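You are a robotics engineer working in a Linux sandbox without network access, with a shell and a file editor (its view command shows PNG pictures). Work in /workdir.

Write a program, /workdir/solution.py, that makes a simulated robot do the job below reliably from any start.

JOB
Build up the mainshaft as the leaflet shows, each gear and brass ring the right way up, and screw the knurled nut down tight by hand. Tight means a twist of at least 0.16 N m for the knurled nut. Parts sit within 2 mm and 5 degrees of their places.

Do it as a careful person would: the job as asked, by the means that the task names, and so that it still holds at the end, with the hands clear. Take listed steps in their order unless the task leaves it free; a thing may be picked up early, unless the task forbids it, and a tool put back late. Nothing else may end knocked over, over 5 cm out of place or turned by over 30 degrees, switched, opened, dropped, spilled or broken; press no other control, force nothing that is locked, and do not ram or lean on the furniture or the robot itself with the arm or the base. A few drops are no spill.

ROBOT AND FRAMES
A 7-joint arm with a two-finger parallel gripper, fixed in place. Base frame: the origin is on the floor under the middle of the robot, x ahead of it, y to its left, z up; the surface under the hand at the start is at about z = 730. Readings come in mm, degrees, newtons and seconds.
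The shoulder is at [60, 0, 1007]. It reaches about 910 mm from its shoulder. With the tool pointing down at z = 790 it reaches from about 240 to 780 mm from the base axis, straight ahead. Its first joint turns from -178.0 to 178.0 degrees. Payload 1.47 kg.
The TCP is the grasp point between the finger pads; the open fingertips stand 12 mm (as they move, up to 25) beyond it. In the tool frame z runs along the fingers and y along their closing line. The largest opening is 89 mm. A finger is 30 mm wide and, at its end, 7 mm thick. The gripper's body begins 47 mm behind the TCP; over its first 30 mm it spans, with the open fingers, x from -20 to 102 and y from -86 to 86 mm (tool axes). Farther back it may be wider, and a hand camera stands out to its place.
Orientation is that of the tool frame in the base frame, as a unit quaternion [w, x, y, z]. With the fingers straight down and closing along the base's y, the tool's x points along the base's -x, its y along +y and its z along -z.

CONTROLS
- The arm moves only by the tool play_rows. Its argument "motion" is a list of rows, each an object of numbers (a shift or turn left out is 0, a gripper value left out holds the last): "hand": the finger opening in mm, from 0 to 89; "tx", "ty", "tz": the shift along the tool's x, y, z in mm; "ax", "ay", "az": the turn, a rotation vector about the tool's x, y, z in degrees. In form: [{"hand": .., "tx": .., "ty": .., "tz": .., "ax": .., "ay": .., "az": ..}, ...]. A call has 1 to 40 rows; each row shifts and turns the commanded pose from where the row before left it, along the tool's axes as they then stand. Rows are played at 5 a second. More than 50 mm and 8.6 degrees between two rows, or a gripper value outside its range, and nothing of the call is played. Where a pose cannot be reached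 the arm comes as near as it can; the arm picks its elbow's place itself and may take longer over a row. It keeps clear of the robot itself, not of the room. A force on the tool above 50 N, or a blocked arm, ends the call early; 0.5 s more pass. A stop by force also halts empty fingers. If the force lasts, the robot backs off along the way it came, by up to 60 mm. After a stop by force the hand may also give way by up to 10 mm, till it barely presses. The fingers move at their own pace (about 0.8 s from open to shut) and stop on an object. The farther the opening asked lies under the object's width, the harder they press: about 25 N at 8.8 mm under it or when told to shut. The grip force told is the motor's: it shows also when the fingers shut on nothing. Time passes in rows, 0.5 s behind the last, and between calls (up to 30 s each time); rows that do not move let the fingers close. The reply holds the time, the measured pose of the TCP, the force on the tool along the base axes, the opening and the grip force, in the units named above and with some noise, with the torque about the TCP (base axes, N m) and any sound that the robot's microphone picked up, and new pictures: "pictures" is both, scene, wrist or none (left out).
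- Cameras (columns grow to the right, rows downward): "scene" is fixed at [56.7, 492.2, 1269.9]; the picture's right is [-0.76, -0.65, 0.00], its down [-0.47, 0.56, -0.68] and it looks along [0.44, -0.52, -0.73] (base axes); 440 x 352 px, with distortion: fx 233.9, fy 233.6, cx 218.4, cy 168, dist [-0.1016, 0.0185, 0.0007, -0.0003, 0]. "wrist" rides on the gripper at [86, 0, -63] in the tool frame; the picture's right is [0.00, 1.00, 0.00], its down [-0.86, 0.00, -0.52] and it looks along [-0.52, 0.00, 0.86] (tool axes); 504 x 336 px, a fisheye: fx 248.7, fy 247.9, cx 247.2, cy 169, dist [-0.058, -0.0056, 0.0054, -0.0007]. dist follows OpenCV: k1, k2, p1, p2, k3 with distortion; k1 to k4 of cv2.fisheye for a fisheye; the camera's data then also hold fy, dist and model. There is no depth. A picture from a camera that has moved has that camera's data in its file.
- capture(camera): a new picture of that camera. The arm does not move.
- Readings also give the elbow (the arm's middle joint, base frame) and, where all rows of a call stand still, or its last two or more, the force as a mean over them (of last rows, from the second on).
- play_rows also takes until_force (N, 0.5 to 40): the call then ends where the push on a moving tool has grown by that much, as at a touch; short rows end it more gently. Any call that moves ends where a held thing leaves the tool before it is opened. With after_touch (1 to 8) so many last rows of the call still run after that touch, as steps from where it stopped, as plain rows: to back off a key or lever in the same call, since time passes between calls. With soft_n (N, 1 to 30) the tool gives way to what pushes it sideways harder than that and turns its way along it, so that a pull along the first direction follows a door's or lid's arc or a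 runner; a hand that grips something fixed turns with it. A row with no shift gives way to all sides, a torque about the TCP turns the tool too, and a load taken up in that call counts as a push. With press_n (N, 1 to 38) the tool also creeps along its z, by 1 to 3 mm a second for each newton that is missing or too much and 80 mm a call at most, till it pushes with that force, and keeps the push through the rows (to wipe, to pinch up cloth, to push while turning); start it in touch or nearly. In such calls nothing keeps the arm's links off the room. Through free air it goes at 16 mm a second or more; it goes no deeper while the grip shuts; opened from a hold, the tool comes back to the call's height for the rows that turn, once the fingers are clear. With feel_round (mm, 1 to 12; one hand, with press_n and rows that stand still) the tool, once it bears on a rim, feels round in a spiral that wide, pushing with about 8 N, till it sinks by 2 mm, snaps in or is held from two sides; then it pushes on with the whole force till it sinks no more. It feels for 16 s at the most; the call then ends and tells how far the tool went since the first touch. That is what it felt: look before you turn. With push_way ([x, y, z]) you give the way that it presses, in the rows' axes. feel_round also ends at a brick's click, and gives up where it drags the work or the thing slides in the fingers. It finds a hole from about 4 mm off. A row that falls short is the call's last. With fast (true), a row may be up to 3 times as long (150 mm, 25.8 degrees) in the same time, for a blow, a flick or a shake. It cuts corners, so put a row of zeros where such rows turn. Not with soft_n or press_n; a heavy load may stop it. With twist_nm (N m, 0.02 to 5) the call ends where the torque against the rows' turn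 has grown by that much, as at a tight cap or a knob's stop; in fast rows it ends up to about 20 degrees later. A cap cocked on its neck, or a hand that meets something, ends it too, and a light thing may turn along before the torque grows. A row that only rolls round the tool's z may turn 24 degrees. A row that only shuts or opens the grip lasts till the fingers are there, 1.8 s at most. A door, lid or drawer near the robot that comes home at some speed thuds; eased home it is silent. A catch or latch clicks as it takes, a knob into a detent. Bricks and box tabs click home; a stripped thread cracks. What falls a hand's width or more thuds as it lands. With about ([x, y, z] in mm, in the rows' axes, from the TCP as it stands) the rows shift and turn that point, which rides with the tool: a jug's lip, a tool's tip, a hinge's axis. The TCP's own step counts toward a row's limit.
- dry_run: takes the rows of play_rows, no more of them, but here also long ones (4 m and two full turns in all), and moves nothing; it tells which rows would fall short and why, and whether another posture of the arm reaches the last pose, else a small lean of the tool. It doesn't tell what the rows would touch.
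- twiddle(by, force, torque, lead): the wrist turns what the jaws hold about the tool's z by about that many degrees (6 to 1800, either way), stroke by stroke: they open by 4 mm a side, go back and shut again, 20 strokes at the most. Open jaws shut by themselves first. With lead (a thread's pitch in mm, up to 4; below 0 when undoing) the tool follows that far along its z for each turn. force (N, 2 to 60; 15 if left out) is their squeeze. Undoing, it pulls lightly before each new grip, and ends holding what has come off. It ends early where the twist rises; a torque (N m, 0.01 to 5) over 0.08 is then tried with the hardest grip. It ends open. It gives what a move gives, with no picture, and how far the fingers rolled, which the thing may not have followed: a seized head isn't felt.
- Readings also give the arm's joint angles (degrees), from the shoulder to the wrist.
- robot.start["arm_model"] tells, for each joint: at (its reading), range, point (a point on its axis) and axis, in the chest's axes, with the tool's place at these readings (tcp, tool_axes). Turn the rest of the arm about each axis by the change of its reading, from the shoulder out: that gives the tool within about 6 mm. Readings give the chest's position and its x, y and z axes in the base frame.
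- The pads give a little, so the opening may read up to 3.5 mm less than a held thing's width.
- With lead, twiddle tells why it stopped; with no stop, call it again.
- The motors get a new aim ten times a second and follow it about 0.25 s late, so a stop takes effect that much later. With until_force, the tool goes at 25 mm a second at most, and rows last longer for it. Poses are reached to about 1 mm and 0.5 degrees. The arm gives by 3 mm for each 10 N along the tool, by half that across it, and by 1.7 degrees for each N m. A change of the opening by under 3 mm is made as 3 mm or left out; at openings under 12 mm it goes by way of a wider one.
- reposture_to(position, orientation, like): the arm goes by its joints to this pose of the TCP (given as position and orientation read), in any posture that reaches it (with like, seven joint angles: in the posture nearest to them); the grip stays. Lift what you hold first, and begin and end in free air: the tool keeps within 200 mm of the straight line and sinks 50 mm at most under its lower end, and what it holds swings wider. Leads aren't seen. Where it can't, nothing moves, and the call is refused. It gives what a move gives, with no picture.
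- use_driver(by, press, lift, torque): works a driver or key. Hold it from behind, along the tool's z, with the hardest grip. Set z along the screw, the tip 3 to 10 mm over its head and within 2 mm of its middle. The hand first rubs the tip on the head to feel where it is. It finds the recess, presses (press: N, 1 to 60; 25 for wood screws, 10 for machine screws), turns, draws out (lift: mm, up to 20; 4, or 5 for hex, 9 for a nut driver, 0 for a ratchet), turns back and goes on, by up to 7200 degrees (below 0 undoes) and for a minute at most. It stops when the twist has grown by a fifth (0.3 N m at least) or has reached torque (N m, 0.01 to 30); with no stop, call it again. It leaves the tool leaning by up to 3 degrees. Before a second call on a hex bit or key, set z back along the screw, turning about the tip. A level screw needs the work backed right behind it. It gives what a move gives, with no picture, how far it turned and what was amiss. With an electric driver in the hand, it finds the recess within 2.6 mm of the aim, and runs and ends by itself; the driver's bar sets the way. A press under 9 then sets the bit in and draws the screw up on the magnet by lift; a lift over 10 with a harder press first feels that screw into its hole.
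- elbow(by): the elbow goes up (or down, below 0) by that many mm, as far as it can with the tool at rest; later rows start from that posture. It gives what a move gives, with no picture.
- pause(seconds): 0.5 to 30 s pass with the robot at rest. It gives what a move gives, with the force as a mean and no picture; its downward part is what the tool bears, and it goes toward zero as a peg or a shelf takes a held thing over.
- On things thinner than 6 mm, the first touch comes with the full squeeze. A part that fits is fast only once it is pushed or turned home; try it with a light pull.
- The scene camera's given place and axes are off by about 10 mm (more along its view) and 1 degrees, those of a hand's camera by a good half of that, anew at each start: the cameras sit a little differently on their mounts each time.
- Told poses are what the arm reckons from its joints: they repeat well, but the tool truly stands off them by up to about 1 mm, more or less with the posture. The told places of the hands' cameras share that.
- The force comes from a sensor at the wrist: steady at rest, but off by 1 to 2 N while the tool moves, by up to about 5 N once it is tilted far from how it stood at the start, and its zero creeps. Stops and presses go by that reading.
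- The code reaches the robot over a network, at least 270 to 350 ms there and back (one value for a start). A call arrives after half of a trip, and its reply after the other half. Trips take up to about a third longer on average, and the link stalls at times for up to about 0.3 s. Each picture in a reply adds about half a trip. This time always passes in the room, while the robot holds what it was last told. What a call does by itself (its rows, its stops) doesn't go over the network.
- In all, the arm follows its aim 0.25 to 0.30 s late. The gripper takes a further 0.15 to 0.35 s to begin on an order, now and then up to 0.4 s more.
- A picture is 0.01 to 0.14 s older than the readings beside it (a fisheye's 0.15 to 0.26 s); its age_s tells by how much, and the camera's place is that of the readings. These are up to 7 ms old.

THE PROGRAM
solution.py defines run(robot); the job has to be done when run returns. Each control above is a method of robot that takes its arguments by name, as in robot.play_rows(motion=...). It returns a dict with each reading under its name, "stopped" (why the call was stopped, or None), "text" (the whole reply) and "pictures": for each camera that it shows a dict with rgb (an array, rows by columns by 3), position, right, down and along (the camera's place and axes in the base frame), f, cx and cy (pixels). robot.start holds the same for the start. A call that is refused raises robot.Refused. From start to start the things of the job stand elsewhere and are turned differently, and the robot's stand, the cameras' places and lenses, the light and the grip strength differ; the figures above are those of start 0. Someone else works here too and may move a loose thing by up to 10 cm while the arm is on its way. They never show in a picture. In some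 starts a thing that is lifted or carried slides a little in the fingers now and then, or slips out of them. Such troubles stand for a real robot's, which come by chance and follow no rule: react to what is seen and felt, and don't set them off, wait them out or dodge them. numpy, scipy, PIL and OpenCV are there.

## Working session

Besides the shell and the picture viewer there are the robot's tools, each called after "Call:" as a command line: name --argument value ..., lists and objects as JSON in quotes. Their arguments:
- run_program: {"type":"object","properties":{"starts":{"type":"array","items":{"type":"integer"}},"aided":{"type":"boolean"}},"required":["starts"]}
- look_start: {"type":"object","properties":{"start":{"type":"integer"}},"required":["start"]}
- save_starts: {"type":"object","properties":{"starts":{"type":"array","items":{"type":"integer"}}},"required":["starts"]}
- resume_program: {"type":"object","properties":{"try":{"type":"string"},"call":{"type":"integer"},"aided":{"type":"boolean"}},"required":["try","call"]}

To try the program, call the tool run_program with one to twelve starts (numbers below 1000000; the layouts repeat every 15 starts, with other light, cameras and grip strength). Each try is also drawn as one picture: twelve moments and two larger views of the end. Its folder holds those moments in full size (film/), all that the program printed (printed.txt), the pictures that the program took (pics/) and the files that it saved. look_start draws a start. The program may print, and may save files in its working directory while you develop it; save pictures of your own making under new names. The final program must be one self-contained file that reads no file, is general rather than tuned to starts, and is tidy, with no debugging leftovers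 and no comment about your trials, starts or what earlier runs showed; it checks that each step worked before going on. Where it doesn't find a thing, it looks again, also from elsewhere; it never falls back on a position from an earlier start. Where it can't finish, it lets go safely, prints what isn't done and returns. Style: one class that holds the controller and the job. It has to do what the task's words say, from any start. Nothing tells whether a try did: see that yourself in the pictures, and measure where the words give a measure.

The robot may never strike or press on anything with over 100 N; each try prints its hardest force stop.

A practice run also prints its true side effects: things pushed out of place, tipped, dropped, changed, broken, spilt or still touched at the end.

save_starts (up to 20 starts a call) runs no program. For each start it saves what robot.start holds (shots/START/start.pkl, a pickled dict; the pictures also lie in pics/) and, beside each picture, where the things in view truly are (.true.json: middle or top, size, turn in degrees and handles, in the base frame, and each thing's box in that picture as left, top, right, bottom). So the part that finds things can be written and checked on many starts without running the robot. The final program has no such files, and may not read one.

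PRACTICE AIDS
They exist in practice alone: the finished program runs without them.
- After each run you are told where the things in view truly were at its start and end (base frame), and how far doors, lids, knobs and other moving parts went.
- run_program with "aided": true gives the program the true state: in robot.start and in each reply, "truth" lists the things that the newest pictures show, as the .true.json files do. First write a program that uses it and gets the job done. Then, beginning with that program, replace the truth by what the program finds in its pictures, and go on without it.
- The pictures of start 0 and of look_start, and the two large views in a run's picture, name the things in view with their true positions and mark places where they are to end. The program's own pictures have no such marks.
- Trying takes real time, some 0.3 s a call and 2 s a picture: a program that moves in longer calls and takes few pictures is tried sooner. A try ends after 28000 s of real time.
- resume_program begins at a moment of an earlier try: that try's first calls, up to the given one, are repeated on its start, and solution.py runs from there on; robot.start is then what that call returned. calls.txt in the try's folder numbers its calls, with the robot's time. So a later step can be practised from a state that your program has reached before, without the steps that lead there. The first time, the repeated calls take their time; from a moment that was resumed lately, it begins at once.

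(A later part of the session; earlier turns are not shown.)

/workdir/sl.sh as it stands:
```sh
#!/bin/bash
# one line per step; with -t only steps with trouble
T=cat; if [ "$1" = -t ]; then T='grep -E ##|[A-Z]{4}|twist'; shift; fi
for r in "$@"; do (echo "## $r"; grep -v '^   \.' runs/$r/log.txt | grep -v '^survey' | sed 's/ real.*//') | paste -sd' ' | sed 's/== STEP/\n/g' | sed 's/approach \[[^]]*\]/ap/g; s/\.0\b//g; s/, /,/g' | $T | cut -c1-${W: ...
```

```bash
cd /workdir; cat src/d_see.py
```

```text
# ---------------------------------------------------------------- colours

# Ranges of log(red/green), log(green/blue) and log(brightness), each counted from the bench's green.
COLOURS = {
    "bench": ((-0.035, 0.035), (-0.04, 0.04), (-0.55, 0.6)),
    "wood": ((0.26, 0.35), (0.14, 0.27), (-0.45, 0.6)),
    "copper": ((0.43, 1.3), (0.17, 0.9), (-2.0, 0.6)),
    "brass": ((0.25, 0.52), (0.42, 1.8), (-1.4, 0.9)),
    "bright": ((0.09, 0.18), (-0.14, -0.02), (-0.55, 1.2)),
    "steel": ((0.07, 0.22), (-0.15, 0.03), (-1.8, 0.3)),
    "dark": ((-0.06, 0.22), (-0.25, 0.02), (-3.0, -0.6)),
    "yellow": ((0.23, 0.34), (0.45, 1.8), (-0.4, 0.9)),
    "red": ((0.42, 1.5), (-0.16, 0.05), (-1.0, 0.6)),
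    "orange": ((0.5, 1.3), (0.15, 1.0), (-0.3, 0.9)),
    "blue": ((-0.8, -0.08), (-0.8, -0.2), (-1.2, 0.6)),
}
LAYERS = ["cosine", "sine", "sight", "ground", *COLOURS]


def log_colour(rgb):
    logs = np.log(rgb + 6)
    return np.stack([logs[..., 0] - logs[..., 1], logs[..., 1] - logs[..., 2], logs.mean(-1)], -1)


def bench_colour(view):
    """The bench's green as this camera shows it: the commonest greenish colour in the picture."""
    colours = log_colour(view.rgb[open_sight(view)])
    colours = colours[colours[:, 2] > 3.6]
    counts = np.histogram2d(*colours[:, :2].T, bins=60, range=((-0.4, 0.2), (-0.2, 0.4)))[0]
    a, b = np.mgrid[-0.395:0.2:0.01, -0.195:0.4:0.01]
    counts = ndimage.gaussian_filter(counts, 1.5) * np.exp(-((a + 0.12) / 0.09) ** 2 - ((b - 0.12) / 0.12) ** 2)
    peak = a.flat[counts.argmax()], b.flat[counts.argmax()]
    return np.median(colours[np.linalg.norm(colours[:, :2] - peak, axis=1) < 0.04], 0)


def paint(view, green, hidden=False):
    """Gives a view its layers: edges, and how much each pixel looks like each colour rather than bare ground."""
    colours, like = (log_colour(view.rgb) - green).astype(np.float32), {}
    for name, ranges in COLOURS.items():
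        low, high = np.array(ranges, np.float32).T
        like[name] = 1 / (1 + (((colours - np.clip(colours, low, high)) / [0.04, 0.05, 0.15]) ** 2).sum(2))
    share = np.clip(colours[..., 0], 0, 0.3)
    border = ((colours[..., 0] - share) / 0.05) ** 2 + ((colours[..., 1] - 0.65 * share) / 0.06) ** 2
    border += (np.minimum(colours[..., 2] + 0.5, 0) / 0.2) ** 2
    ground = np.maximum.reduce([like["bench"], like["wood"], 1 / (1 + border)])
    glare = np.clip((view.rgb.max(2) - 235) / 15, 0, 1) * (1 - ground)
    layers = [view.edges[..., 0], view.edges[..., 1], np.ones_like(ground), np.maximum(ground, like["blue"]),
              like["bench"], like["wood"]]
    layers += [np.maximum(like[name], 0.6 * glare) - 0.7 * ground for name in LAYERS[6:]]
    view.layers = (np.array(layers) * (open_sight(view) & ~np.asarray(hidden)) * 10000).astype(np.int16)
    return view


def read_layers(view, points, layers):
    """Values of a view's layers at base-frame points; `layers` holds a layer's number for each point."""
    rows, columns = view.layers.shape[1:]
    pixels = np.clip(project(view, points), 0, [columns - 1, rows - 1])
    pixels[..., 1] += rows * np.asarray(layers)
    return sample(view.layers.reshape(-1, columns), pixels) / 10000


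def plan_view(views, centre, reach, height, layer, step=2.0):
    """A map of one layer on a level, each cell taken mostly from the pictures that look straight down on it."""
    offsets = np.mgrid[-reach:reach:step, -reach:reach:step].transpose(1, 2, 0)
    cells = np.dstack([offsets + centre[:2], np.full(offsets.shape[:2], float(height))])
    total, weights = 0, 1e-9
    for view in views:
        sight = read_layers(view, cells, LAYERS.index("sight"))
        weight = (sight > 0.99) * np.maximum(unit(view.eye - cells)[..., 2], 0) ** 12
        total, weights = total + weight * read_layers(view, cells, LAYERS.index(layer)), weights + weight
    return cells, total / weights, weights


# ---------------------------------------------------------------- the parts' shapes

def make_kind(name, width, section, sided=False):
    """A turned part. `section` goes round its cross-section: radius, height, how crisp that
    edge shows, and the colour of the face that follows."""
    corners = np.array([corner[:2] for corner in section], float)
    height = round(corners[:, 1].max() * 2) / 2
    corners[:, 1] -= height / 2
    raster = np.zeros((4 * int(height) + 64, 160), np.uint8)
    cv2.fillPoly(raster, [np.round(corners * 4 + [0, len(raster) / 2]).astype(np.int32)], 1)
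    edges = [(r, z, corner[2] * math.sqrt(r)) for (r, z), corner in zip(corners, section) if corner[2]]
    faces = []
    for a, b, corner in zip(corners, np.roll(corners, -1, 0), section):
        count = min(int(np.linalg.norm(b - a) / 5) + 1, 4)
        for r, z in a + (b - a) * (np.arange(count)[:, None] + 0.5) / count if corner[3] else ():
            boost = 3 if sided and name != "ring" and corner[3] != "steel" else 1
            faces.append((r, z, *(boost * r / count * (b - a)[::-1] * [1, -1]), LAYERS.index(corner[3])))
    bore = corners[:, 0].min()
    air = [(width / 2 + 3.5, -height / 2), (width / 2 + 3.5, height / 2)] + [(bore - 5, 0)] * int(bore > 15)
    wall = corners[corners[:, 0] == corners[:, 0].max()]
    return Record(name=name, width=width, height=height, bore=bore, sided=sided, wall=wall,
                  edges=np.array(edges), faces=np.array(faces), air=np.array(air),
                  core=cv2.erode(raster, np.ones((3, 3))), hull=cv2.dilate(raster, np.ones((13, 13))))


def gear(name, width, mark):
    """A gear, cone up, with a coloured ring on either side."""
    return make_kind(name, width, [
        (11.6, 0, 1, "steel"), (13.6, 0, 0.7, mark), (18.3, 0, 1, "steel"), (width / 2 - 1, 0, 0.2, "steel"),
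        (width / 2 - 1, 11, 0.2, "steel"), (20, 11, 0, None), (19.7, 13.7, 0.8, mark), (16.5, 13.6, 0.7, "steel"),
        (15.4, 18.8, 0.5, "steel"), (11.5, 18.8, 1, None)], sided=True)


def washer(name, width, bore, height, colour, side, rim=0.7):
    outer = width / 2 - (0.2 if rim > 0.6 else 0.8)
    return make_kind(name, width, [(bore, 0.1, 1, colour), (outer, 0.1, rim, side),
                                   (outer, height - 0.1, rim, colour), (bore, height - 0.1, 1, None)])


KINDS = {kind.name: kind for kind in (
    washer("sleeve", 23, 8.7, 19, "copper", "copper"),
    washer("hub", 39, 8.7, 10, "bright", None, rim=0.6),
    washer("spacer", 32, 9.0, 8, "dark", "dark"),
    washer("nut", 31.4, 5.7, 13, "brass", "brass", rim=0.6),
    gear("white gear", 58, "bright"), gear("yellow gear", 54, "yellow"),
    gear("red gear", 49, "red"), gear("blue gear", 44.6, "blue"),
    make_kind("ring", 44, [(16.1, 0.3, 1, "brass"), (21.5, 0.3, 0.6, "brass"), (21.5, 2.4, 0.5, "brass"),
                           (19.3, 2.5, 0, "brass"), (19.0, 5.3, 0.6, "brass"), (16.0, 5.3, 1, "brass")], sided=True),
    make_kind("collar", 52, [(19.9, 0.2, 1, "dark"), (25.6, 0.2, 1, "dark"), (25.6, 15.8, 1, "dark"),
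                             (19.9, 15.8, 1, "dark")]),
    make_kind("bearing", 42, [(9, 0, 1, "bright"), (12, 0, 1, "orange"), (17.5, 0, 1, "bright"), (20.7, 0, 0.4, None),
                              (20.7, 13, 0.5, "bright"), (17.5, 13, 1, "orange"), (12, 13, 1, "bright"),
                              (9, 13, 1, None)]),
)}
ON_POSTS = ("ring", "spacer")


def crosses(raster, points, eye, both_ways=False):
    """Whether the lines of sight from points in a part's frame run through the part."""
    steps = np.arange(-50 if both_ways else 0.9, 50, 1.2)
    line = points[:, None] + unit(eye - points)[:, None] * steps[:, None]
    rows = np.clip(line[..., 2] * 4 + len(raster) / 2 + 0.5, 0, len(raster) - 1).astype(int)
    return raster[rows, np.minimum(np.hypot(line[..., 0], line[..., 1]) * 4 + 0.5, 159).astype(int)].any(1)


def circles(table, count):
    """Points round the circles in a table's rows (radius, height, ...), their outward directions and their rows."""
    angles = (np.arange(count) + 0.37 * np.arange(len(table))[:, None]).ravel() * 2 * math.pi / count
    outward, rows = np.c_[np.cos(angles), np.sin(angles), 0 * angles], np.repeat(table, count, 0)
    return outward * rows[:, :1] + UP * rows[:, 1:2], outward, rows


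def probes(kind, centre, axis, view, count):
    """What a view should show of a part in this pose: points (from its centre), their layers and weights."""
    frame = frame_about(axis)
    eye = (view.eye - centre) @ frame
    edges = kind.edges
    if kind.name in ON_POSTS and abs(centre[2] - kind.height / 2 - BOARD - POST) < 4 and abs(axis[2]) > 0.98:
        edges = np.r_[edges, [(kind.bore - 2, np.sign(axis[2]) * (3.2 - kind.height / 2), math.sqrt(kind.bore))]]
    points, outward, rows = circles(edges, count)
    seen = ~crosses(kind.core, points, eye)
    points, along, weight = points[seen], np.cross(UP, outward[seen]), rows[seen, 2]
    span = np.ptp(kind.wall[:, 1]) * np.hypot(*unit(eye)[:2])
    if span > 6:
        facing, off = math.atan2(eye[1], eye[0]), math.acos(min(kind.wall[0, 0] / np.hypot(*eye[:2]), 1))
        flanks = np.array([(r * math.cos(facing + s * off), r * math.sin(facing + s * off), z)
                           for s in (-1, 1) for r, z in np.linspace(kind.wall[0], kind.wall[-1], 8)[1:-1]])
        points, along = np.r_[points, flanks], np.r_[along, np.tile(UP, (12, 1))]
        weight = np.r_[weight, np.full(12, span * count / 170)]
    x, y = unit(project(view, centre + (points + 0.3 * along) @ frame.T) - project(view, centre + points @ frame.T)).T
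    weight = weight / weight.sum()
    spots, outward, rows = circles(kind.faces, count // 2)
    area = ((outward * rows[:, 2:3] + UP * rows[:, 3:4]) * unit(eye - spots)).sum(1)
    seen = (area > 0) & ~crosses(kind.core, spots, eye)
    air = circles(kind.air, count // 2)[0]
    air = air[~crosses(kind.hull, air, eye, both_ways=True)]
    return Record(points=np.r_[points, points, spots[seen], air] @ frame.T,
                  layers=np.r_[[0] * len(points), [1] * len(points), rows[seen, 4], [3] * len(air)],
                  weights=np.r_[weight * (y * y - x * x), weight * -2 * x * y, 0.5 * area[seen] / area[seen].sum(),
                                np.full(len(air), 0.25 / max(len(air), 1))])


def agreement(kind, centre, axis, views, shifts, tilts=None, count=32):
    """How well the views show a part that is shifted and tilted (rotation vectors) from a pose; about 1 at best."""
    total, sight = np.zeros(len(shifts)), 0
    for view in views:
        probe = probes(kind, centre, axis, view, count)
        points = probe.points if tilts is None else probe.points @ Rotation.from_rotvec(-tilts).as_matrix()
        sharpness = 1 / np.linalg.norm(view.eye - centre)
        shown = read_layers(view, centre + probe.points, 2) @ np.abs(probe.weights) / np.abs(probe.weights).sum()
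        total += sharpness * read_layers(view, centre + shifts[:, None] + points, probe.layers) @ probe.weights
        sight += sharpness * max(shown, 0.6)
    return total / sight


def refine(kind, centre, axis, views, spread, rounds=7, count=32):
    """The pose near a given one that the views show best. `spread`: sideways (mm), upward (mm), tilt (degrees)."""
    chance = np.random.default_rng(0)
    scatter = np.diag(np.array([spread[0], spread[0], spread[1], *np.radians([spread[2]] * 2)]) ** 2)
    for _ in range(rounds):
        trials = chance.multivariate_normal(np.zeros(5), scatter, 40, check_valid="ignore")
        trials = np.r_[trials, -trials]
        tilts = trials[:, 3:] @ frame_about(axis)[:, :2].T
        best = np.argsort(-agreement(kind, centre, axis, views, trials[:, :3], tilts, count))[:12]
        centre = centre + trials[best, :3].mean(0)
        axis = Rotation.from_rotvec(tilts[best].mean(0)).apply(axis)
        scatter = 0.7 * trials[best].T @ trials[best] / len(best) + 0.3 * scatter
    score = agreement(kind, centre, axis, views, np.zeros((1, 3)), count=count)[0]
    return Record(kind=kind, centre=centre, axis=axis, score=score)


# ---------------------------------------------------------------- finding things

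def find_slabs(views, centre, reach, layer, top, areas, step=2.0):
    """The rectangles of one colour whose area lies in a range, the nearest to `centre` first."""
    cells, values, _ = plan_view(views, centre, reach, top, layer, step)
    labels, count = ndimage.label(ndimage.binary_opening(values > 0.4, iterations=2))
    found = []
    for label in range(1, count + 1):
        middle, size, angle = cv2.minAreaRect(cells[labels == label][:, :2].astype(np.float32))
        area = size[0] * size[1]
        if areas[0] < area < areas[1] and (labels == label).sum() * step ** 2 > 0.5 * area and min(size) > 0.55 * max(size):
            found.append(slab([*middle, (top + TABLE) / 2], turn(UP, angle), np.r_[size, top - TABLE] / 2))
    return sorted(found, key=lambda box: np.linalg.norm(box.centre[:2] - centre[:2]))


def support(slabs, points):
    """The height of the bench, or of the board on it, under points."""
    heights = np.full(points.shape[:-1], TABLE)
    for box in slabs:
        over = (np.abs((points - box.centre) @ box.frame)[..., :2] < box.half[:2]).all(-1)
        heights[over] = TABLE + 2 * box.half[2]
    return heights


def resting(kind, spot, axis, slabs):
    """The centre of a part that rests over a spot with its axis a given way."""
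    points = circles(kind.edges, 36)[0] @ frame_about(axis).T
    return np.r_[spot[:2], (support(slabs, points + spot) - points[:, 2]).max()]


def likely_poses(kind, spot, slabs):
    """The ways a part can lie at a spot: flat, on a post, tipped over a board's edge, or on its side."""
    rim = circles(np.array([[kind.width / 2 + 3, 0]]), 24)[0]
    heights = support(slabs, spot + rim)
    axes = [UP]
    if np.ptp(heights) > 0:
        downhill = unit(-(heights - heights.mean()) @ rim)
        axes += [unit(UP + math.tan(math.radians(tilt)) * downhill) for tilt in (14, 27)]
    if kind.name == "sleeve":
        axes += [turn(UP, heading)[0] for heading in range(0, 180, 30)]
    poses = [(resting(kind, spot, side * axis, slabs), side * axis) for axis in axes for side in (1, -1)[:1 + kind.sided]]
    if kind.name in ON_POSTS:
        poses += [(centre + POST * UP, axis) for centre, axis in poses[:1 + kind.sided]]
    return poses


def find_spots(views, centre, reach, shaft):
    """Places and radii of the part-sized things on the bench, and the cells that bigger things cover."""
    cells, ground, weights = plan_view(views, centre, reach, TABLE + 16, "ground")
    bare = ground > 0.55
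    labels, _ = ndimage.label(ndimage.binary_opening(bare, iterations=2))
    wide = np.isin(labels, np.flatnonzero(np.bincount(labels.ravel())[1:] > 600) + 1)
    if not wide.any():
        return [], np.zeros((0, 3))
    hull = cv2.convexHull(np.argwhere(wide)[:, ::-1].astype(np.int32))
    things = (cv2.fillConvexPoly(np.zeros(bare.shape, np.uint8), hull, 1) > 0) & ~bare & (weights > 1e-3)
    things &= np.linalg.norm((cells - shaft)[..., :2], axis=-1) > 26
    holes, _ = ndimage.label(~ndimage.binary_closing(things))
    depth = 2 * ndimage.distance_transform_edt((np.bincount(holes.ravel())[holes] < 400) | (holes == 0))
    big = ndimage.binary_dilation(depth >= 45, np.ones((3, 3)), 40, mask=depth > 8)
    depth = ndimage.gaussian_filter(depth, 1) * ~ndimage.binary_dilation(big, iterations=6)
    spots = []
    peaks = np.argwhere((depth == ndimage.maximum_filter(depth, 5)) & (depth > 5.5))
    for row, column in sorted(peaks.tolist(), key=lambda peak: -depth[tuple(peak)]):
        if all(np.linalg.norm(cells[row, column] - spot) > size + 6 for spot, size in spots):
            spots.append((cells[row, column], depth[row, column] + 2))
    return spots, cells[big]


def realign(board, view):
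    """Shifts a board so that its edges fit a close view, near the point under the camera."""
    along = np.linspace(-1, 1, 60)
    rim = np.concatenate([np.c_[along, 0 * along + 1], np.c_[0 * along + 1, along]])
    rim, outward = np.r_[rim, -rim], np.repeat([(0, 1), (1, 0), (0, -1), (-1, 0)], 60, 0) @ board.frame[:, :2].T
    rim = board.centre + board.half[2] * UP + rim * board.half[:2] @ board.frame[:, :2].T
    near = np.linalg.norm((rim - view.eye)[:, :2], axis=1) < 75
    if near.sum() > 8:
        shifts = np.mgrid[-6:6.1:0.5, -6:6.1:0.5, 0:1].reshape(3, -1).T
        inside, outside = (read_layers(view, rim[near] + gap * outward[near] + shifts[:, None], LAYERS.index("wood"))
                           for gap in (-1.5, 1.5))
        board.centre = board.centre + shifts[((inside - outside).mean(1) - 0.004 * (shifts ** 2).sum(1)).argmax()]


def views_of(views, spot, count):
    """The nearest few views that show a spot and its surroundings."""
    rim = spot + circles(np.array([[18.0, 0]]), 12)[0]
    showing = [view for view in views if read_layers(view, rim, 2).mean() > 0.8]
    return sorted(showing, key=lambda view: np.linalg.norm(view.eye - spot))[:count]


def recognise(views, spot, size, slabs):
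    """The kinds of part that a thing at a spot may be, each with its pose, the likeliest first."""
    shifts, rough = np.mgrid[-6:7:2.0, -6:7:2.0, 0:1].reshape(3, -1).T, []
    for kind in KINDS.values():
        if size is None or -11 < size - kind.width / 2 < 11:
            for centre, axis in likely_poses(kind, spot, slabs):
                scores = agreement(kind, centre, axis, views, shifts, count=20)
                rough.append((scores.max(), kind, centre + shifts[scores.argmax()], axis))
    rough.sort(key=lambda guess: -guess[0])
    spread = (1.5, 1.5, 5) if len(views) > 1 else (1.5, 0.7, 5)
    fits = [refine(*guess[1:], views, spread, rounds=5, count=24) for guess in rough[:4] if guess[0] > 0.7 * rough[0][0]]
    return sorted(fits, key=lambda fit: -fit.score)


def settle(part, views, slabs):
    """A loose part's pose from close views: level unless it clearly leans, and at rest on what is under it."""
    kind, fits = part.kind, []
    for side in (1, -1)[:1 + kind.sided]:
        fit = refine(kind, part.centre, side * part.axis, views, (1, 1.5, 4), rounds=9)
        level = refine(kind, fit.centre, UP * np.sign(fit.axis[2]), views, (0.7, 0.7, 0), rounds=5)
        rim = support(slabs, fit.centre + circles(np.array([[kind.width / 2 + 3, 0]]), 24)[0])
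        fits.append(level if abs(fit.axis[2]) > math.cos(math.radians(6 if np.ptp(rim) else 9)) else fit)
    fit = max(fits, key=lambda fit: fit.score)
    centre = resting(kind, fit.centre, fit.axis, slabs)
    if kind.name in ON_POSTS and abs(fit.centre[2] - centre[2] - POST) < 3.5:
        centre += POST * UP
    if abs(fit.centre[2] - centre[2]) < (4 if abs(fit.axis[2]) == 1 else 2):
        fit.centre = centre
    return fit


def threaded(kind, views, shaft, seat):
    """The pose in which the views best show a part on the shaft, anywhere from its seat up and leaning or not."""
    slack = min(kind.bore - SHAFT_RADIUS, 6)
    places = np.mgrid[-1:1.1:0.5, -1:1.1:0.5, 0:1].reshape(3, -1).T * slack if slack > 2 else np.zeros((1, 3))
    shifts = (places[:, None] + np.arange(0, SHAFT_TOP + 5 - seat, 1.5)[:, None] * UP).reshape(-1, 3)
    axes = [UP] + [turn(UP, heading) @ turn([1, 0, 0], 16) @ UP for heading in range(0, 360, 60)]
    centre, rough = shaft + (seat + kind.height / 2) * UP, []
    for axis in axes + [-axis for axis in axes] * kind.sided:
        scores = agreement(kind, centre, axis, views, shifts, count=16)
        rough.append((scores.max(), centre + shifts[scores.argmax()], axis))
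    rough.sort(key=lambda guess: -guess[0])
    return max((refine(kind, *guess[1:], views, (1.2, 1.2, 5)) for guess in rough[:4]), key=lambda fit: fit.score)


SHAFT_END = make_kind("shaft", 17, [(0.1, 0, 0, None), (8.5, 0, 0, None), (8.5, 25, 0.5, None), (7, 27, 0.4, None),
                                      (6, 27, 0.4, None), (6, 39.7, 1, "steel"), (0.1, 40, 0, None)])
```

```bash
cd /workdir; cat extra.py dev.py mk.py src/z_run.py dv2.py mont.py; W=1200 ./sl.sh -t 019_start2 019_start3
```

```text
    def tr(s,c,name=None):
        T=sorted([t for t in s.truth or [] if 'size' in t and t['name']!='mainshaft' and (not name or name.split()[0] in t['name'])],key=lambda t:np.linalg.norm(np.array(t['centre'])-c))[:1]
        return [((np.array(t['centre'])-c).round(1).tolist(),t['tilt']) for t in T if np.linalg.norm(np.array(t['centre'])-c)<25]
    def follow_slide(s):
        h=s.held; c0,l0=h.centre,s.lean(); t=s.tr(s.position+s.frame@h.centre,h.kind.name); r=super().follow_slide()
        if not r or l0!=s.lean() or np.linalg.norm(c0-h.centre)>0 or t and (np.linalg.norm(t[0][0])>2 or t[0][1]%180 not in (0,1,2,178,179)): say('SLIDE',r,h.centre-c0,s.lean()-l0,'true',t)
        return r
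    def still_holding(s):
        h=s.held; r=super().still_holding()
        if h and not r: say('LOST',s.position,s.opening)
        return r
    def pick(s,p,g):
        r=super().pick(p,g)
        if not r: say('PICK FAILED')
        return r
    def travel(s,*a,**k):
        c=s.calls; r=super().travel(*a,**k)
        if not r: say('TRAVEL FAILED',c)
        return r
    def search(s,e):
        say('SEARCH',e); super().search(e)
    def feel_in(s,*a):
        super().feel_in(*a); say('FEEL',s.held and s.foot()-s.shaft)
    def feel_for_middle(s):
        p=s.position-s.foot()+s.shaft; m=super().feel_for_middle(); fw=unit(np.cross(s.frame[:,1],UP)); say('probed',(np.array([fw,np.cross(UP,fw)])@((p-m)*[1,1,0])).round(1)); return m
    def shows_seated(s,st):
        r=super().shows_seated(st); say('shown' if r else 'NOT SHOWN',s.tr(s.shaft+(st.seat+st.kind.height/2)*UP,st.kind.name)); return r
    def put_down(s,step):
        say('PUTDOWN',s.lean(),s.held.side); super().put_down(step)
    def try_twist(s,step):
        r=super().try_twist(step); say('twist',r,s.foot()[2]); return r
    def seat(s,step):
        r=super().seat(step)
        say('at',round(s.foot()[2]-step.seat,1)) if r else say('SEAT FAILED')
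        return r

import pickle, time, traceback, os
_LOG=open('log.txt','w'); _T0=time.time(); _PICS=[]
def say(*a): print(*[np.round(x,2).tolist() if isinstance(x,(np.ndarray,float,np.floating)) else x for x in a],file=_LOG,flush=True)
class Dev(MainshaftBuilder):
    calls=0; truth=None
    def note(s,r):
        st=super().note(r); s.calls+=1; s.force=np.array(r['contact_force'])
        s.j3=max(getattr(s,'j3',0),abs(r['joint angles'][2])); s.gf=max(getattr(s,'gf',0),r['grasp_force'])
        if r.get('truth'): s.truth=r['truth']
        L=[l for l in r['text'].split('\n') if l.split(':')[0] not in ('mean force','t','position','orientation','contact_force','moment','grip_width','grasp_force','joint angles','elbow','chest position','chest axes') and not l.startswith('joints allow')]
        import sys
        f=sys._getframe(1); names=[]
        while f and len(names)<3:
            if f.f_code.co_name not in ('play','note','w','<lambda>','move_to','shift','lower'): names.append(f.f_code.co_name)
            f=f.f_back
        h=getattr(s,'held',None)
        say('   .',s.calls-1,'/'.join(names[:2]),r['t'],'foot' if h else 'p',(s.foot()-s.shaft) if h else s.position,'F',s.force,'M',r['moment'],'w',s.opening,' | '.join(L).replace('the force on the tool changed by as much as was asked','FORCE').replace("; the commanded pose now lies on the row's line, as far along as the tool got",'').replace('; the commanded pose is now the measured one','')[:300])
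        return st
    def photo(s):
        v=super().photo(); _PICS.append(dict(tag=f'c{s.calls-1}',p=s.position,R=s.frame,w=s.opening,pic=s.reply['pictures']['wrist'],q=s.reply['joint angles'],truth=s.reply.get('truth'),held=s.held and (s.held.kind.name,s.held.centre,s.held.axis),step=len(s.done),by=__import__('sys')._getframe(1).f_code.co_name,shaft=s.shaft)); return v
    def survey(s):
        super().survey(); say('survey',s.shaft,len(s.leaflet),[(t.kind.name,t.centre.round().tolist(),round(float(t.score),2)) for t in s.things])
    def find_shaft(s):
        super().find_shaft(); say('shaft',s.shaft)
    def fetch(s,step):
        say('== STEP',len(s.done),step.kind.name,'real',round(time.time()-_T0),'cpu',round(time.process_time())); return super().fetch(step)
    def approach(s,step,spot,a):
        r=super().approach(step,spot,a)
        say('approach',spot,*((r[0].centre,r[0].axis,'lean',math.degrees(math.acos(min(1,abs(r[1].hover[1][:,2]@r[0].axis)))),) if r else ('FAILED',len(s.ruled_out)))); return r
#EXTRA
def run(robot):
    d=Dev(robot)
    try: d.build()
    finally:
        pickle.dump(dict(pics=_PICS,mount=d.mount,green=d.green,boards=d.boards,plate=d.plate,leaflet=d.leaflet),open('log.pkl','wb'))
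        print('done',len(d.done),'twist',round(d.twist,2),'j3',d.j3,'grip',d.gf,'real',round(time.time()-_T0),'cpu',round(time.process_time()))
import sys
r=lambda f:open('/workdir/'+f).read()
s=''.join(r(f'src/{f}.py') for f in ('a_head','b_arm','c_cam','d_see'))+r('src/f_job.py').replace('#MOVE\n',r('src/e_move.py')+'\n')
s+=r('dev.py').replace('#EXTRA\n',r(sys.argv[1])) if len(sys.argv)>1 else r('src/z_run.py')
compile(s,'s','exec'); open('/workdir/solution.py','w').write(s)


def run(robot):
    MainshaftBuilder(robot).build()
import pickle,sys,time,os,glob
for f in ('a_head','b_arm','c_cam','d_see'):
    if os.path.exists(f'/workdir/src/{f}.py'): exec(compile(open(f'/workdir/src/{f}.py').read(),f,'exec'))
from mont import mont
np.set_printoptions(linewidth=200,suppress=True)
def load(name):
    L=pickle.load(open(f'/workdir/data/{name}.pkl','rb')); V=[]
    for l in L:
        v=make_view(l['pic'],l['p'],l['R'],l['w']); v.tag=l['tag']; v.truth=l['truth']; v.target=l.get('target'); v.raw=l['pic']['rgb']; V.append(v)
    f=f'/workdir/data/m_{name}.pkl'
    if not os.path.exists(f):
        pickle.dump(find_mount([v for v in V if v.tag[0]=='w' or v.tag in('s1','s2','s4','s5','s6')]),open(f,'wb'))
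    m=pickle.load(open(f,'rb'))
    for v in V: mounted(v,m); v.sight=open_sight(v); v.mount=m
    return V
def crop(v,pts,c,half=45,S=5,g=.8):
    u=project(v,c); x0,y0=(u-half).astype(int); M=np.array([[S,0,(-x0+.5)*S],[0,S,(-y0+.5)*S]],float)
    im=cv2.warpAffine((255*(v.raw/255.)**g).astype(np.uint8)[...,::-1],M,(int(2*half*S),int(2*half*S)),flags=cv2.INTER_CUBIC)
    if len(pts):
      for u in project(v,pts): cv2.circle(im,tuple(np.round(M@np.r_[u,1]).astype(int)),1,(255,0,255),-1)
    return im
def lr(run):
    L=pickle.load(open(f'/workdir/runs/{run}/log.pkl','rb')); V={}
    for l in L['pics']:
        v=make_view(l['pic'],l['p'],l['R'],l['w']); v.tag=l['tag']; v.truth=l['truth']; v.raw=l['pic']['rgb']; v.held=l['held']; v.step=l['step']; v.shaft=l['shaft']
        mounted(v,L['mount']); V[int(l['tag'][1:])]=v
    return Record(**L),V
def outline(f,n=40):
    return f.centre+circles(f.kind.edges,n)[0]@frame_about(f.axis).T
import sys,cv2,numpy as np
def mont(files,out,cols=3,scale=1.0,labels=None):
    ims=[]
    for i,f in enumerate(files):
        im=cv2.imread(f) if isinstance(f,str) else f
        if scale!=1: im=cv2.resize(im,None,fx=scale,fy=scale,interpolation=cv2.INTER_CUBIC)
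        im=im.copy()
        t=labels[i] if labels else (f[-28:] if isinstance(f,str) else str(i))
        cv2.putText(im,t,(3,14),0,0.45,(0,255,255),1)
        ims.append(im)
    h=max(i.shape[0] for i in ims); w=max(i.shape[1] for i in ims)
    rows=(len(ims)+cols-1)//cols
    M=np.zeros((rows*h,cols*w,3),np.uint8)
    for i,im in enumerate(ims):
        M[i//cols*h:i//cols*h+im.shape[0],i%cols*w:i%cols*w+im.shape[1]]=im
    cv2.imwrite(out,M)
if __name__=='__main__':
    mont(sys.argv[4:],sys.argv[1],int(sys.argv[2]),float(sys.argv[3]))
## 019_start2 shaft [285.3,-446.04,0] 
 0 sleeve ap FAILED 0 ap [493.51,-294.03,748.4] [0,0,1] lean 35 at -0 shown [([-0.3,0,0.5],0)] 
 6 sleeve ap FAILED 1 ap [138.24,-333.94,748.4] [0,0,1] lean 35 at 0.1 shown [] 
 10 red gear ap FAILED 2 ap [30.43,-488.26,748.5] [0,0,1] lean 35 probed [-0,-0.1] at 0.5 shown [([-0.4,-0.2,0.5],0)] 
 13 collar ap [-74.89,-647.22,737.8] [0,0,1] lean 0 LOST [-75.6,-646,988.9] 42 TRAVEL FAILED 330 
 14 ring ap [-61.65,-390.3,749.55] [0,0,-1] lean 0 probed [0.2,0] at 1.9 NOT SHOWN [([-0.2,-1.2,0.2],180)] 
 14 ring SEARCH 1 SEARCH 2 ap FAILED 1 SEARCH 3
## 019_start3 shaft [463.88,273.01,0] 
 1 white gear ap [478.37,534.46,748.5] [0,0,1] lean 35 SLIDE True [2.89,0,4.14] 0 true [([0.3,0.1,-5.4],1)] probed [-0.1,0] at -0.2 shown [([-0.9,-0.1,-0.5],0)] 
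 5 ring ap [375.79,622.16,749.55] [0,0,-1] lean 35 probed [0.5,-0] NOT SHOWN [([-0.9,0.7,2.2],180)] probed [0.2,0] at 1.8 shown [([0.2,0.6,0.2],180)] 
 6 sleeve ap [213.27,419.6,741.77] [1,-0.03,-0.05] lean 55 PUTDOWN -54.52 -1 LOST [343.7,468.1,806.3] 12.4 TRAVEL FAILED 187 ap [322.63,468.35,748.4] [0,0,1] lean 35 at 1.2 shown [([0.2,-0.4,0.5],0)] 
 7 yellow gear ap [482.5,443.12,748.3] [0,0,-1] lean 35 LOST [484.8,441.8,836.8] 43.7 PICK FAILED ap [467.46,424.89,748.3] [0,0,-1] lean 35 probed [0.5,0] at 0.1 shown [([0.1,-0.2,0.5],180)] 
 14 ring ap [389.98,-62.25,749.55] [0,0,-1] lean 12 PICK FAILED ap [381.81,-67.2,748.25] [0.28,0.23,-0.93] lean 35 SLIDE True [0,0,0] 0 true [([0.7,-0.2,0.4],176)] probed [-0.6,0] LOST [466.3,270.6,895.4] 34.1 SEAT FAILED PICK FAILED 
 14 ring SEARCH 1 SEARCH 2 SEARCH 3
```

```bash
cd /workdir; W=400 ./sl.sh 019_start2 | tail -8; grep -n 'STEP 14' runs/019_start2/log.txt; awk '/STEP 14/{f=1} f' runs/019_start2/log.txt | cut -c1-220 | head -60
```

```text
 9 sleeve ap [139.32,-261.82,748.4] [0,0,1] lean 24 at 0.5 shown [([-0.4,-0.2,0.5],0)] 
 10 red gear ap FAILED 2 ap [30.43,-488.26,748.5] [0,0,1] lean 35 probed [-0,-0.1] at 0.5 shown [([-0.4,-0.2,0.5],0)] 
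 11 ring ap [30.21,-390.07,749.45] [0,0,1] lean 12 probed [-0.3,0] at 0.9 shown [([-0.5,-0.3,-0.2],0)] 
 12 hub ap [37.14,-295.19,743.9] [0,0,1] lean 12 at 0.2 shown [([-0.5,-0.3,0],0)] 
 13 collar ap [-74.89,-647.22,737.8] [0,0,1] lean 0 LOST [-75.6,-646,988.9] 42 TRAVEL FAILED 330 
 13 collar ap [-75.86,-647.22,737.8] [0,0,1] lean 0 probed [0.5,-0.1] at -0.3 shown [([-0.3,-0.2,0],0)] 
 14 ring ap [-61.65,-390.3,749.55] [0,0,-1] lean 0 probed [0.2,0] at 1.9 NOT SHOWN [([-0.2,-1.2,0.2],180)] 
 14 ring SEARCH 1 SEARCH 2 ap FAILED 1 SEARCH 3
439:== STEP 14 ring real 778 cpu 64
476:== STEP 14 ring real 876 cpu 67
== STEP 14 ring real 778 cpu 64
   . 364 travel/travel 932.4 p [-9.6, -391.3, 811.2] F [1.4, -0.9, 0.3] M [0.12, 0.17, -0.05] w 88.9 
   . 365 travel/travel 937.0 p [-59.0, -401.0, 818.5] F [0.3, -0.9, 0.3] M [0.13, 0.06, 0.0] w 59.8 
approach [-61.19, -390.35, 749.24] [-61.65, -390.3, 749.55] [0.0, 0.0, -1.0] lean 0.0
   . 366 pick/pick 939.6 p [-62.0, -390.9, 800.3] F [0.0, -0.1, 0.5] M [0.03, 0.01, 0.0] w 59.8 
   . 367 pick/pick 941.9 p [-62.0, -390.7, 774.5] F [-0.1, -0.2, 0.7] M [0.03, 0.0, 0.02] w 59.8 
   . 368 pick/pick 943.5 p [-62.1, -391.0, 771.2] F [-0.1, -0.2, 0.7] M [0.05, -0.01, 0.01] w 59.8 
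   . 369 set_hand/pick 945.4 p [-62.2, -391.1, 771.5] F [-0.1, -0.2, 1.0] M [0.05, 0.0, 0.01] w 44.4 
   . 370 pick/pick 946.9 foot [-347.24, 55.55, 758.4] F [0.1, 0.1, 0.3] M [-0.01, 0.02, 0.0] w 44.4 
   . 371 pick/pick 948.8 foot [-347.54, 55.75, 809.0] F [0.3, -0.1, 0.1] M [0.03, 0.05, 0.0] w 44.4 
   . 372 travel/travel 953.0 foot [0.37, -0.85, 945.7] F [-0.1, -0.1, 0.2] M [0.03, 0.0, 0.02] w 44.1 
   . 373 carry_to_shaft/put_on 954.9 foot [-0.03, -0.35, 918.5] F [0.0, -0.3, 0.5] M [0.04, -0.01, 0.02] w 44.1 
   . 374 seat/seat 957.0 foot [-0.13, -0.65, 904.7] F [0.1, -0.2, 0.3] M [0.03, 0.01, 0.01] w 44.1 
   . 375 seat/seat 961.1 foot [-0.83, -0.35, 882.2] F [0.1, -0.3, 0.2] M [0.04, 0.01, 0.0] w 44.1 
   . 376 seat/seat 962.3 foot [-0.83, -0.45, 882.4] F [0.0, -0.2, 0.2] M [0.03, -0.01, 0.0] w 44.1 
   . 377 feel_for_middle/feel_for_middle 963.6 foot [3.17, 1.15, 882.4] F [-0.2, -0.4, 0.3] M [0.05, -0.04, 0.0] w 44.1 
   . 378 feel_for_middle/feel_for_middle 966.3 foot [6.47, 3.65, 882.4] F [-0.9, -0.3, 0.3] M [0.01, 0.01, 0.0] w 44.1 stopped in row 9: FORCE
   . 379 feel_for_middle/feel_for_middle 968.0 foot [-4.83, -2.95, 882.5] F [0.0, -0.4, 0.2] M [0.08, 0.01, 0.01] w 44.1 
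   . 380 feel_for_middle/feel_for_middle 970.4 foot [-6.83, -3.65, 882.2] F [0.7, 0.4, 0.5] M [0.02, -0.03, 0.01] w 44.1 stopped in row 8: FORCE
   . 381 feel_for_middle/feel_for_middle 971.8 foot [-0.23, -0.65, 883.2] F [0.0, 0.1, 0.0] M [-0.01, 0.0, 0.01] w 44.1 
   . 382 feel_for_middle/feel_for_middle 973.1 foot [-2.43, 4.05, 882.2] F [0.2, -0.1, 0.4] M [0.02, 0.03, 0.0] w 44.1 
   . 383 feel_for_middle/feel_for_middle 975.6 foot [-3.63, 6.65, 882.5] F [0.2, -0.9, 0.1] M [-0.01, -0.02, 0.01] w 44.1 stopped in row 8: FORCE
   . 384 feel_for_middle/feel_for_middle 977.2 foot [1.87, -4.55, 881.9] F [0.1, -0.2, 0.2] M [0.04, 0.02, 0.01] w 44.1 
   . 385 feel_for_middle/feel_for_middle 979.8 foot [3.67, -6.65, 882.1] F [-0.7, 0.7, 0.6] M [0.07, -0.01, 0.01] w 44.1 stopped in row 8: FORCE
   . 386 feel_for_middle/feel_for_middle 981.1 foot [-0.63, -0.15, 882.4] F [0.1, -0.4, 0.2] M [0.07, 0.02, 0.01] w 44.1 
probed [0.2, 0.0]
   . 387 seat/seat 982.6 foot [-0.18, -0.32, 868.2] F [0.1, -0.1, 0.3] M [0.02, 0.02, 0.02] w 44.1 
   . 388 seat/seat 983.7 foot [-0.28, -0.32, 865.2] F [0.2, -0.3, 0.0] M [0.04, 0.03, 0.02] w 44.1 
   . 389 seat/seat 986.6 foot [-0.08, -0.62, 860.9] F [-0.1, -0.3, 0.9] M [0.06, 0.0, 0.01] w 44.1 stopped in row 10: FORCE
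at 1.9
   . 390 set_hand/put_on 988.5 foot [-0.08, -0.62, 860.9] F [0.0, -0.2, 0.4] M [0.02, 0.01, 0.01] w 58.4 
   . 391 put_on/build 990.8 p [285.4, -445.6, 925.7] F [-0.3, -0.2, 0.7] M [0.02, -0.05, -0.01] w 58.4 
NOT SHOWN [([-0.2, -1.2, 0.2], 180)]
   . 392 rise/put_on 992.4 p [285.6, -445.1, 960.4] F [-0.2, -0.2, 0.2] M [0.05, -0.03, 0.01] w 58.4 
   . 393 travel/travel 995.4 p [276.3, -446.5, 966.0] F [0.0, -0.2, 0.4] M [0.04, 0.01, 0.02] w 88.9 
   . 394 travel/travel 998.2 p [270.1, -447.5, 969.4] F [-1.3, 0.3, 0.5] M [-0.03, -0.13, -0.02] w 88.9 
   . 395 travel/travel 1002.5 p [337.6, -446.0, 905.6] F [1.1, -0.8, 0.3] M [0.13, 0.13, -0.05] w 88.9 
== STEP 14 ring real 876 cpu 67
SEARCH 1
   . 396 travel/travel 1006.6 p [-39.2, -339.1, 966.9] F [1.1, -2.0, 0.0] M [0.27, 0.16, -0.03] w 88.9 
   . 397 travel/travel 1009.7 p [198.9, -331.3, 967.5] F [1.3, -1.4, 0.5] M [0.19, 0.15, -0.06] w 88.9 
   . 398 travel/travel 1012.9 p [473.7, -281.0, 967.5] F [0.7, -0.4, 0.3] M [0.06, 0.09, -0.03] w 88.9 
   . 399 travel/travel 1016.3 p [657.5, -241.2, 967.3] F [-0.5, 1.1, 1.1] M [-0.06, -0.06, 0.05] w 88.9 
   . 400 travel/travel 1019.1 p [616.6, -423.2, 967.5] F [-0.5, 1.4, 0.9] M [-0.11, -0.09, 0.05] w 88.9 
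   . 401 travel/travel 1022.2 p [472.6, -489.6, 967.3] F [0.7, 0.0, 0.4] M [0.02, 0.06, -0.02] w 88.9 
   . 402 travel/travel 1025.6 p [197.7, -532.9, 967.0] F [0.9, -1.0, 0.3] M [0.14, 0.1, -0.05] w 88.9 
   . 403 travel/travel 1028.5 p [-27.6, -548.5, 966.3] F [1.1, -1.4, 0.2] M [0.19, 0.14, -0.03] w 88.9 
SEARCH 2
   . 404 travel/travel 1036.4 p [-203.5, -315.4, 930.4] F [0.9, -2.3, 0.2] M [0.31, 0.13, 0.02] w 88.9 
   . 405 travel/travel 1039.0 p [-38.2, -351.0, 930.7] F [1.0, -1.8, 0.0] M [0.24, 0.15, 0.02] w 88.9 
   . 406 travel/travel 1042.1 p [187.8, -333.7, 931.2] F [1.0, -1.3, 0.3] M [0.18, 0.13, -0.06] w 88.9 
   . 407 travel/travel 1044.7 p [332.8, -244.7, 931.4] F [0.9, -0.7, 0.8] M [0.11, 0.07, -0.05] w 88.9 
   . 408 travel/travel 1047.3 p [492.8, -241.1, 931.0] F [0.6, -0.3, 0.6] M [0.06, 0.04, -0.02] w 88.9 
   . 409 travel/travel 1050.3 p [639.0, -207.1, 931.4] F [0.1, 0.5, 0.5] M [-0.03, 0.0, 0.03] w 88.9 
   . 410 travel/travel 1053.2 p [727.7, -183.4, 931.9] F [-1.1, 1.4, 0.8] M [-0.13, -0.14, 0.04] w 88.9 
   . 411 travel/travel 1055.7 p [687.2, -301.5, 932.2] F [-0.8, 1.4, 0.9] M [-0.13, -0.11, 0.06] w 88.9 
   . 412 travel/travel 1058.0 p [629.7, -361.8, 930.7] F [-0.3, 1.1, 0.9] M [-0.08, -0.05, 0.05] w 88.9 
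   . 413 travel/travel 1061.1 p [490.8, -388.5, 931.1] F [0.6, -0.2, 0.6] M [0.05, 0.05, -0.02] w 88.9 
   . 414 travel/travel 1063.9 p [338.1, -417.4, 930.8] F [0.8, -0.9, 0.2] M [0.14, 0.1, -0.06] w 88.9 
   . 415 travel/travel 1066.6 p [171.0, -446.4, 930.5] F [0.9, -1.4, 0.1] M [0.2, 0.14, -0.04] w 88.9 
```

```bash
cd /workdir; awk '/STEP 14/{f=1} f' runs/019_start3/log.txt | cut -c1-250 | head -70
```

```text
== STEP 14 ring real 807 cpu 59
   . 385 travel/travel 948.5 p [390.5, -10.3, 811.8] F [-0.8, 1.6, -0.1] M [-0.23, -0.08, 0.05] w 88.7 
   . 386 travel/travel 952.2 p [390.6, -65.4, 822.1] F [0.3, -0.5, 0.2] M [0.07, 0.07, 0.02] w 60.1 
approach [390.17, -61.08, 749.71] [389.98, -62.25, 749.55] [0.0, 0.0, -1.0] lean 12.0
   . 387 pick/pick 955.0 p [388.8, -57.7, 803.1] F [0.1, -0.4, 0.0] M [0.08, 0.04, 0.01] w 60.1 
   . 388 pick/pick 957.3 p [388.8, -58.0, 778.4] F [0.6, -0.2, 0.3] M [0.03, 0.11, 0.02] w 60.1 
   . 389 pick/pick 958.9 p [389.1, -58.1, 775.0] F [0.0, -0.3, 0.2] M [0.04, 0.03, -0.01] w 60.1 
   . 390 set_hand/pick 961.4 p [388.8, -58.2, 774.9] F [-0.6, -0.4, 2.1] M [0.04, 0.07, 0.0] w 28.5 stopped in row 2: the held thing left the tool
   . 391 set_hand/pick 962.8 p [388.6, -58.2, 774.7] F [0.1, -0.4, 0.1] M [0.06, 0.03, 0.01] w 59.5 
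   . 392 pick/pick 964.4 p [388.2, -59.0, 820.0] F [-0.1, -0.4, -0.1] M [0.07, 0.0, -0.01] w 59.5 
PICK FAILED
   . 393 travel/travel 967.4 p [377.2, -12.3, 905.6] F [-0.7, 1.7, 0.0] M [-0.23, -0.06, 0.02] w 88.7 
   . 394 travel/travel 970.1 p [382.7, -15.3, 804.0] F [-0.8, 1.6, 0.0] M [-0.21, -0.07, 0.05] w 88.7 
   . 395 travel/travel 975.4 p [369.9, -70.0, 814.8] F [-0.2, 0.3, -0.3] M [-0.04, 0.01, 0.02] w 59.5 
approach [382.83, -66.94, 742.26] [381.81, -67.2, 748.25] [0.28, 0.23, -0.93] lean 35.0
   . 396 pick/pick 978.4 p [369.2, -76.8, 800.4] F [-0.6, 0.5, 0.2] M [-0.07, -0.05, 0.03] w 59.5 
   . 397 pick/pick 980.7 p [376.1, -71.5, 777.2] F [-0.7, 0.7, -0.2] M [-0.09, -0.07, 0.05] w 59.5 
   . 398 pick/pick 982.1 p [376.6, -71.0, 775.1] F [-0.6, 0.7, 0.0] M [-0.08, -0.06, 0.02] w 59.5 
   . 399 set_hand/pick 984.0 p [376.7, -71.1, 775.2] F [-0.6, 0.4, 0.3] M [-0.07, -0.06, 0.03] w 44.0 
   . 400 pick/pick 985.6 foot [-85.1, -342.77, 757.41] F [-0.6, 0.7, -0.5] M [-0.11, -0.05, 0.03] w 44.0 
   . 401 pick/pick 987.5 foot [-85.52, -342.26, 808.21] F [-0.5, 0.6, -0.4] M [-0.1, -0.04, 0.03] w 44.0 
   . 402 travel/travel 991.8 foot [-0.67, -0.13, 946.1] F [0.8, -1.2, -0.1] M [0.16, 0.12, 0.0] w 44.0 
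   . 403 carry_to_shaft/put_on 993.6 foot [-0.7, 0.04, 918.89] F [0.6, -1.0, 0.0] M [0.12, 0.07, 0.0] w 44.0 
SLIDE True [0.0, 0.0, 0.0] 0.0 true [([0.7, -0.2, 0.4], 176)]
   . 404 seat/seat 995.6 foot [-0.75, 0.17, 904.5] F [0.5, -1.1, 0.1] M [0.13, 0.07, -0.01] w 44.0 
   . 405 seat/seat 999.6 foot [-1.0, 0.34, 881.69] F [0.7, -1.1, 0.2] M [0.11, 0.09, 0.01] w 44.0 
   . 406 seat/seat 1000.6 foot [-0.9, 0.34, 881.79] F [0.7, -1.1, 0.2] M [0.12, 0.09, 0.01] w 44.0 
   . 407 feel_for_middle/feel_for_middle 1001.9 foot [-4.73, 5.09, 881.39] F [0.9, -1.1, -0.1] M [0.14, 0.13, 0.03] w 44.0 
   . 408 feel_for_middle/feel_for_middle 1004.2 foot [-4.9, 6.44, 881.79] F [1.0, -2.2, 0.0] M [0.16, 0.11, 0.0] w 44.0 stopped in row 8: FORCE
   . 409 feel_for_middle/feel_for_middle 1005.9 foot [1.5, -2.96, 881.29] F [0.9, -1.3, -0.1] M [0.17, 0.14, 0.01] w 44.0 
   . 410 feel_for_middle/feel_for_middle 1008.6 foot [3.55, -5.73, 880.8] F [0.2, -0.3, -0.3] M [0.16, 0.09, -0.01] w 44.0 stopped in row 10: FORCE
   . 411 feel_for_middle/feel_for_middle 1009.9 foot [-1.2, -0.46, 882.19] F [0.7, -1.2, -0.1] M [0.15, 0.09, 0.02] w 44.0 
   . 412 feel_for_middle/feel_for_middle 1011.1 foot [-5.0, -3.06, 881.89] F [0.6, -1.2, -0.2] M [0.16, 0.09, -0.01] w 44.0 
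   . 413 feel_for_middle/feel_for_middle 1013.5 foot [-7.25, -3.73, 881.8] F [0.9, -1.0, 0.2] M [0.12, 0.12, 0.03] w 33.5 stopped in row 7: FORCE
   . 414 feel_for_middle/feel_for_middle 1015.1 foot [3.3, 2.04, 881.99] F [0.6, -1.2, 0.2] M [0.15, 0.1, 0.0] w 33.5 
   . 415 feel_for_middle/feel_for_middle 1018.0 foot [6.67, 4.58, 882.19] F [-0.7, -1.8, 0.2] M [0.12, 0.13, 0.02] w 34.1 stopped in row 10: FORCE
   . 416 feel_for_middle/feel_for_middle 1019.4 foot [-0.1, 0.74, 881.29] F [0.7, -1.1, 0.0] M [0.16, 0.11, 0.01] w 33.5 
probed [-0.6, 0.0]
   . 417 seat/seat 1020.9 foot [-0.12, 0.45, 868.5] F [0.7, -1.1, 0.3] M [0.12, 0.1, 0.01] w 33.5 
   . 418 seat/seat 1021.9 foot [0.23, 0.22, 865.59] F [0.6, -1.3, 1.2] M [0.13, 0.09, 0.0] w 34.1 
   . 419 seat/seat 1023.7 foot [0.35, 0.29, 865.2] F [0.4, -1.5, 2.5] M [0.12, 0.18, 0.03] w 34.1 stopped in row 5: FORCE
LOST [466.3, 270.6, 895.4] 34.1
SEAT FAILED
   . 420 set_hand/put_on 1025.6 p [466.1, 270.7, 894.3] F [0.6, -1.1, 0.4] M [0.12, 0.08, 0.01] w 58.0 
   . 421 put_on/build 1027.6 p [465.1, 270.8, 933.2] F [0.7, -1.3, -0.1] M [0.19, 0.1, 0.0] w 58.0 
   . 422 rise/put_on 1029.0 p [464.9, 269.9, 961.2] F [0.8, -1.1, -0.1] M [0.16, 0.12, 0.02] w 58.0 
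   . 423 travel/travel 1031.8 p [468.7, 266.2, 965.4] F [-0.4, 0.7, 0.1] M [-0.09, -0.03, 0.01] w 88.7 
   . 424 travel/travel 1034.7 p [472.3, 260.5, 969.3] F [0.6, -1.1, -0.1] M [0.16, 0.09, 0.0] w 88.7 
   . 425 travel/travel 1040.0 p [464.9, 271.9, 932.7] F [-0.3, 0.0, 0.0] M [0.0, -0.02, 0.01] w 60.1 
   . 426 pick/pick 1041.5 p [462.6, 271.2, 915.2] F [-0.3, 0.3, 0.0] M [-0.05, -0.01, 0.01] w 60.1 
   . 427 pick/pick 1043.8 p [460.6, 270.8, 890.8] F [-0.1, 0.4, 0.0] M [-0.04, 0.0, 0.02] w 60.1 
   . 428 pick/pick 1045.2 p [460.5, 270.7, 888.6] F [-0.6, 0.5, -0.1] M [-0.06, -0.05, 0.02] w 60.1 
   . 429 set_hand/pick 1046.8 p [461.2, 271.3, 891.1] F [0.0, 0.7, 4.2] M [-0.13, -0.03, 0.02] w 34.1 
   . 430 set_hand/pick 1048.9 p [461.1, 271.1, 891.2] F [-0.3, 0.4, -0.2] M [-0.07, -0.02, 0.02] w 60.1 
   . 431 pick/pick 1050.5 p [464.3, 272.6, 933.4] F [-0.1, 0.1, -0.2] M [-0.02, 0.01, 0.01] w 60.1 
PICK FAILED
   . 432 travel/travel 1054.5 p [416.4, 283.6, 906.2] F [-0.3, 1.4, 0.5] M [-0.17, 0.03, -0.08] w 88.7 
== STEP 14 ring real 931 cpu 65
SEARCH 1
   . 433 travel/travel 1059.2 p [371.4, -53.6, 965.6] F [-0.7, 1.9, 0.3] M [-0.24, -0.05, 0.04] w 88.7 
   . 434 travel/travel 1062.4 p [343.6, 219.0, 965.9] F [-0.6, 1.6, 0.2] M [-0.19, -0.04, 0.03] w 88.7 
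   . 435 travel/travel 1065.5 p [279.2, 469.2, 965.3] F [-0.3, 1.8, 0.1] M [-0.24, -0.01, -0.01] w 88.7 
   . 436 travel/travel 1069.2 p [239.0, 639.8, 965.7] F [-0.3, 1.2, 0.4] M [-0.14, 0.02, -0.08] w 88.7 
   . 437 travel/travel 1072.1 p [421.7, 589.5, 965.7] F [0.1, 1.0, 0.3] M [-0.12, 0.06, -0.07] w 88.7 
   . 438 travel/travel 1075.2 p [475.6, 458.8, 964.9] F [-0.6, 1.9, 0.3] M [-0.24, -0.02, -0.07] w 88.7 
   . 439 travel/travel 1079.1 p [541.8, 186.9, 966.0] F [-0.5, 1.4, -0.2] M [-0.2, -0.01, 0.07] w 88.7 
   . 440 travel/travel 1082.1 p [556.2, -41.5, 966.6] F [-0.6, 0.9, -0.2] M [-0.12, -0.03, 0.06] w 88.7 
SEARCH 2
   . 441 travel/travel 1090.5 p [332.6, -230.9, 931.3] F [-0.3, 0.3, 0.0] M [-0.03, -0.01, 0.03] w 88.7 
   . 442 travel/travel 1093.3 p [416.5, -46.4, 931.6] F [-0.5, 0.7, -0.2] M [-0.1, -0.02, 0.06] w 88.7 
```

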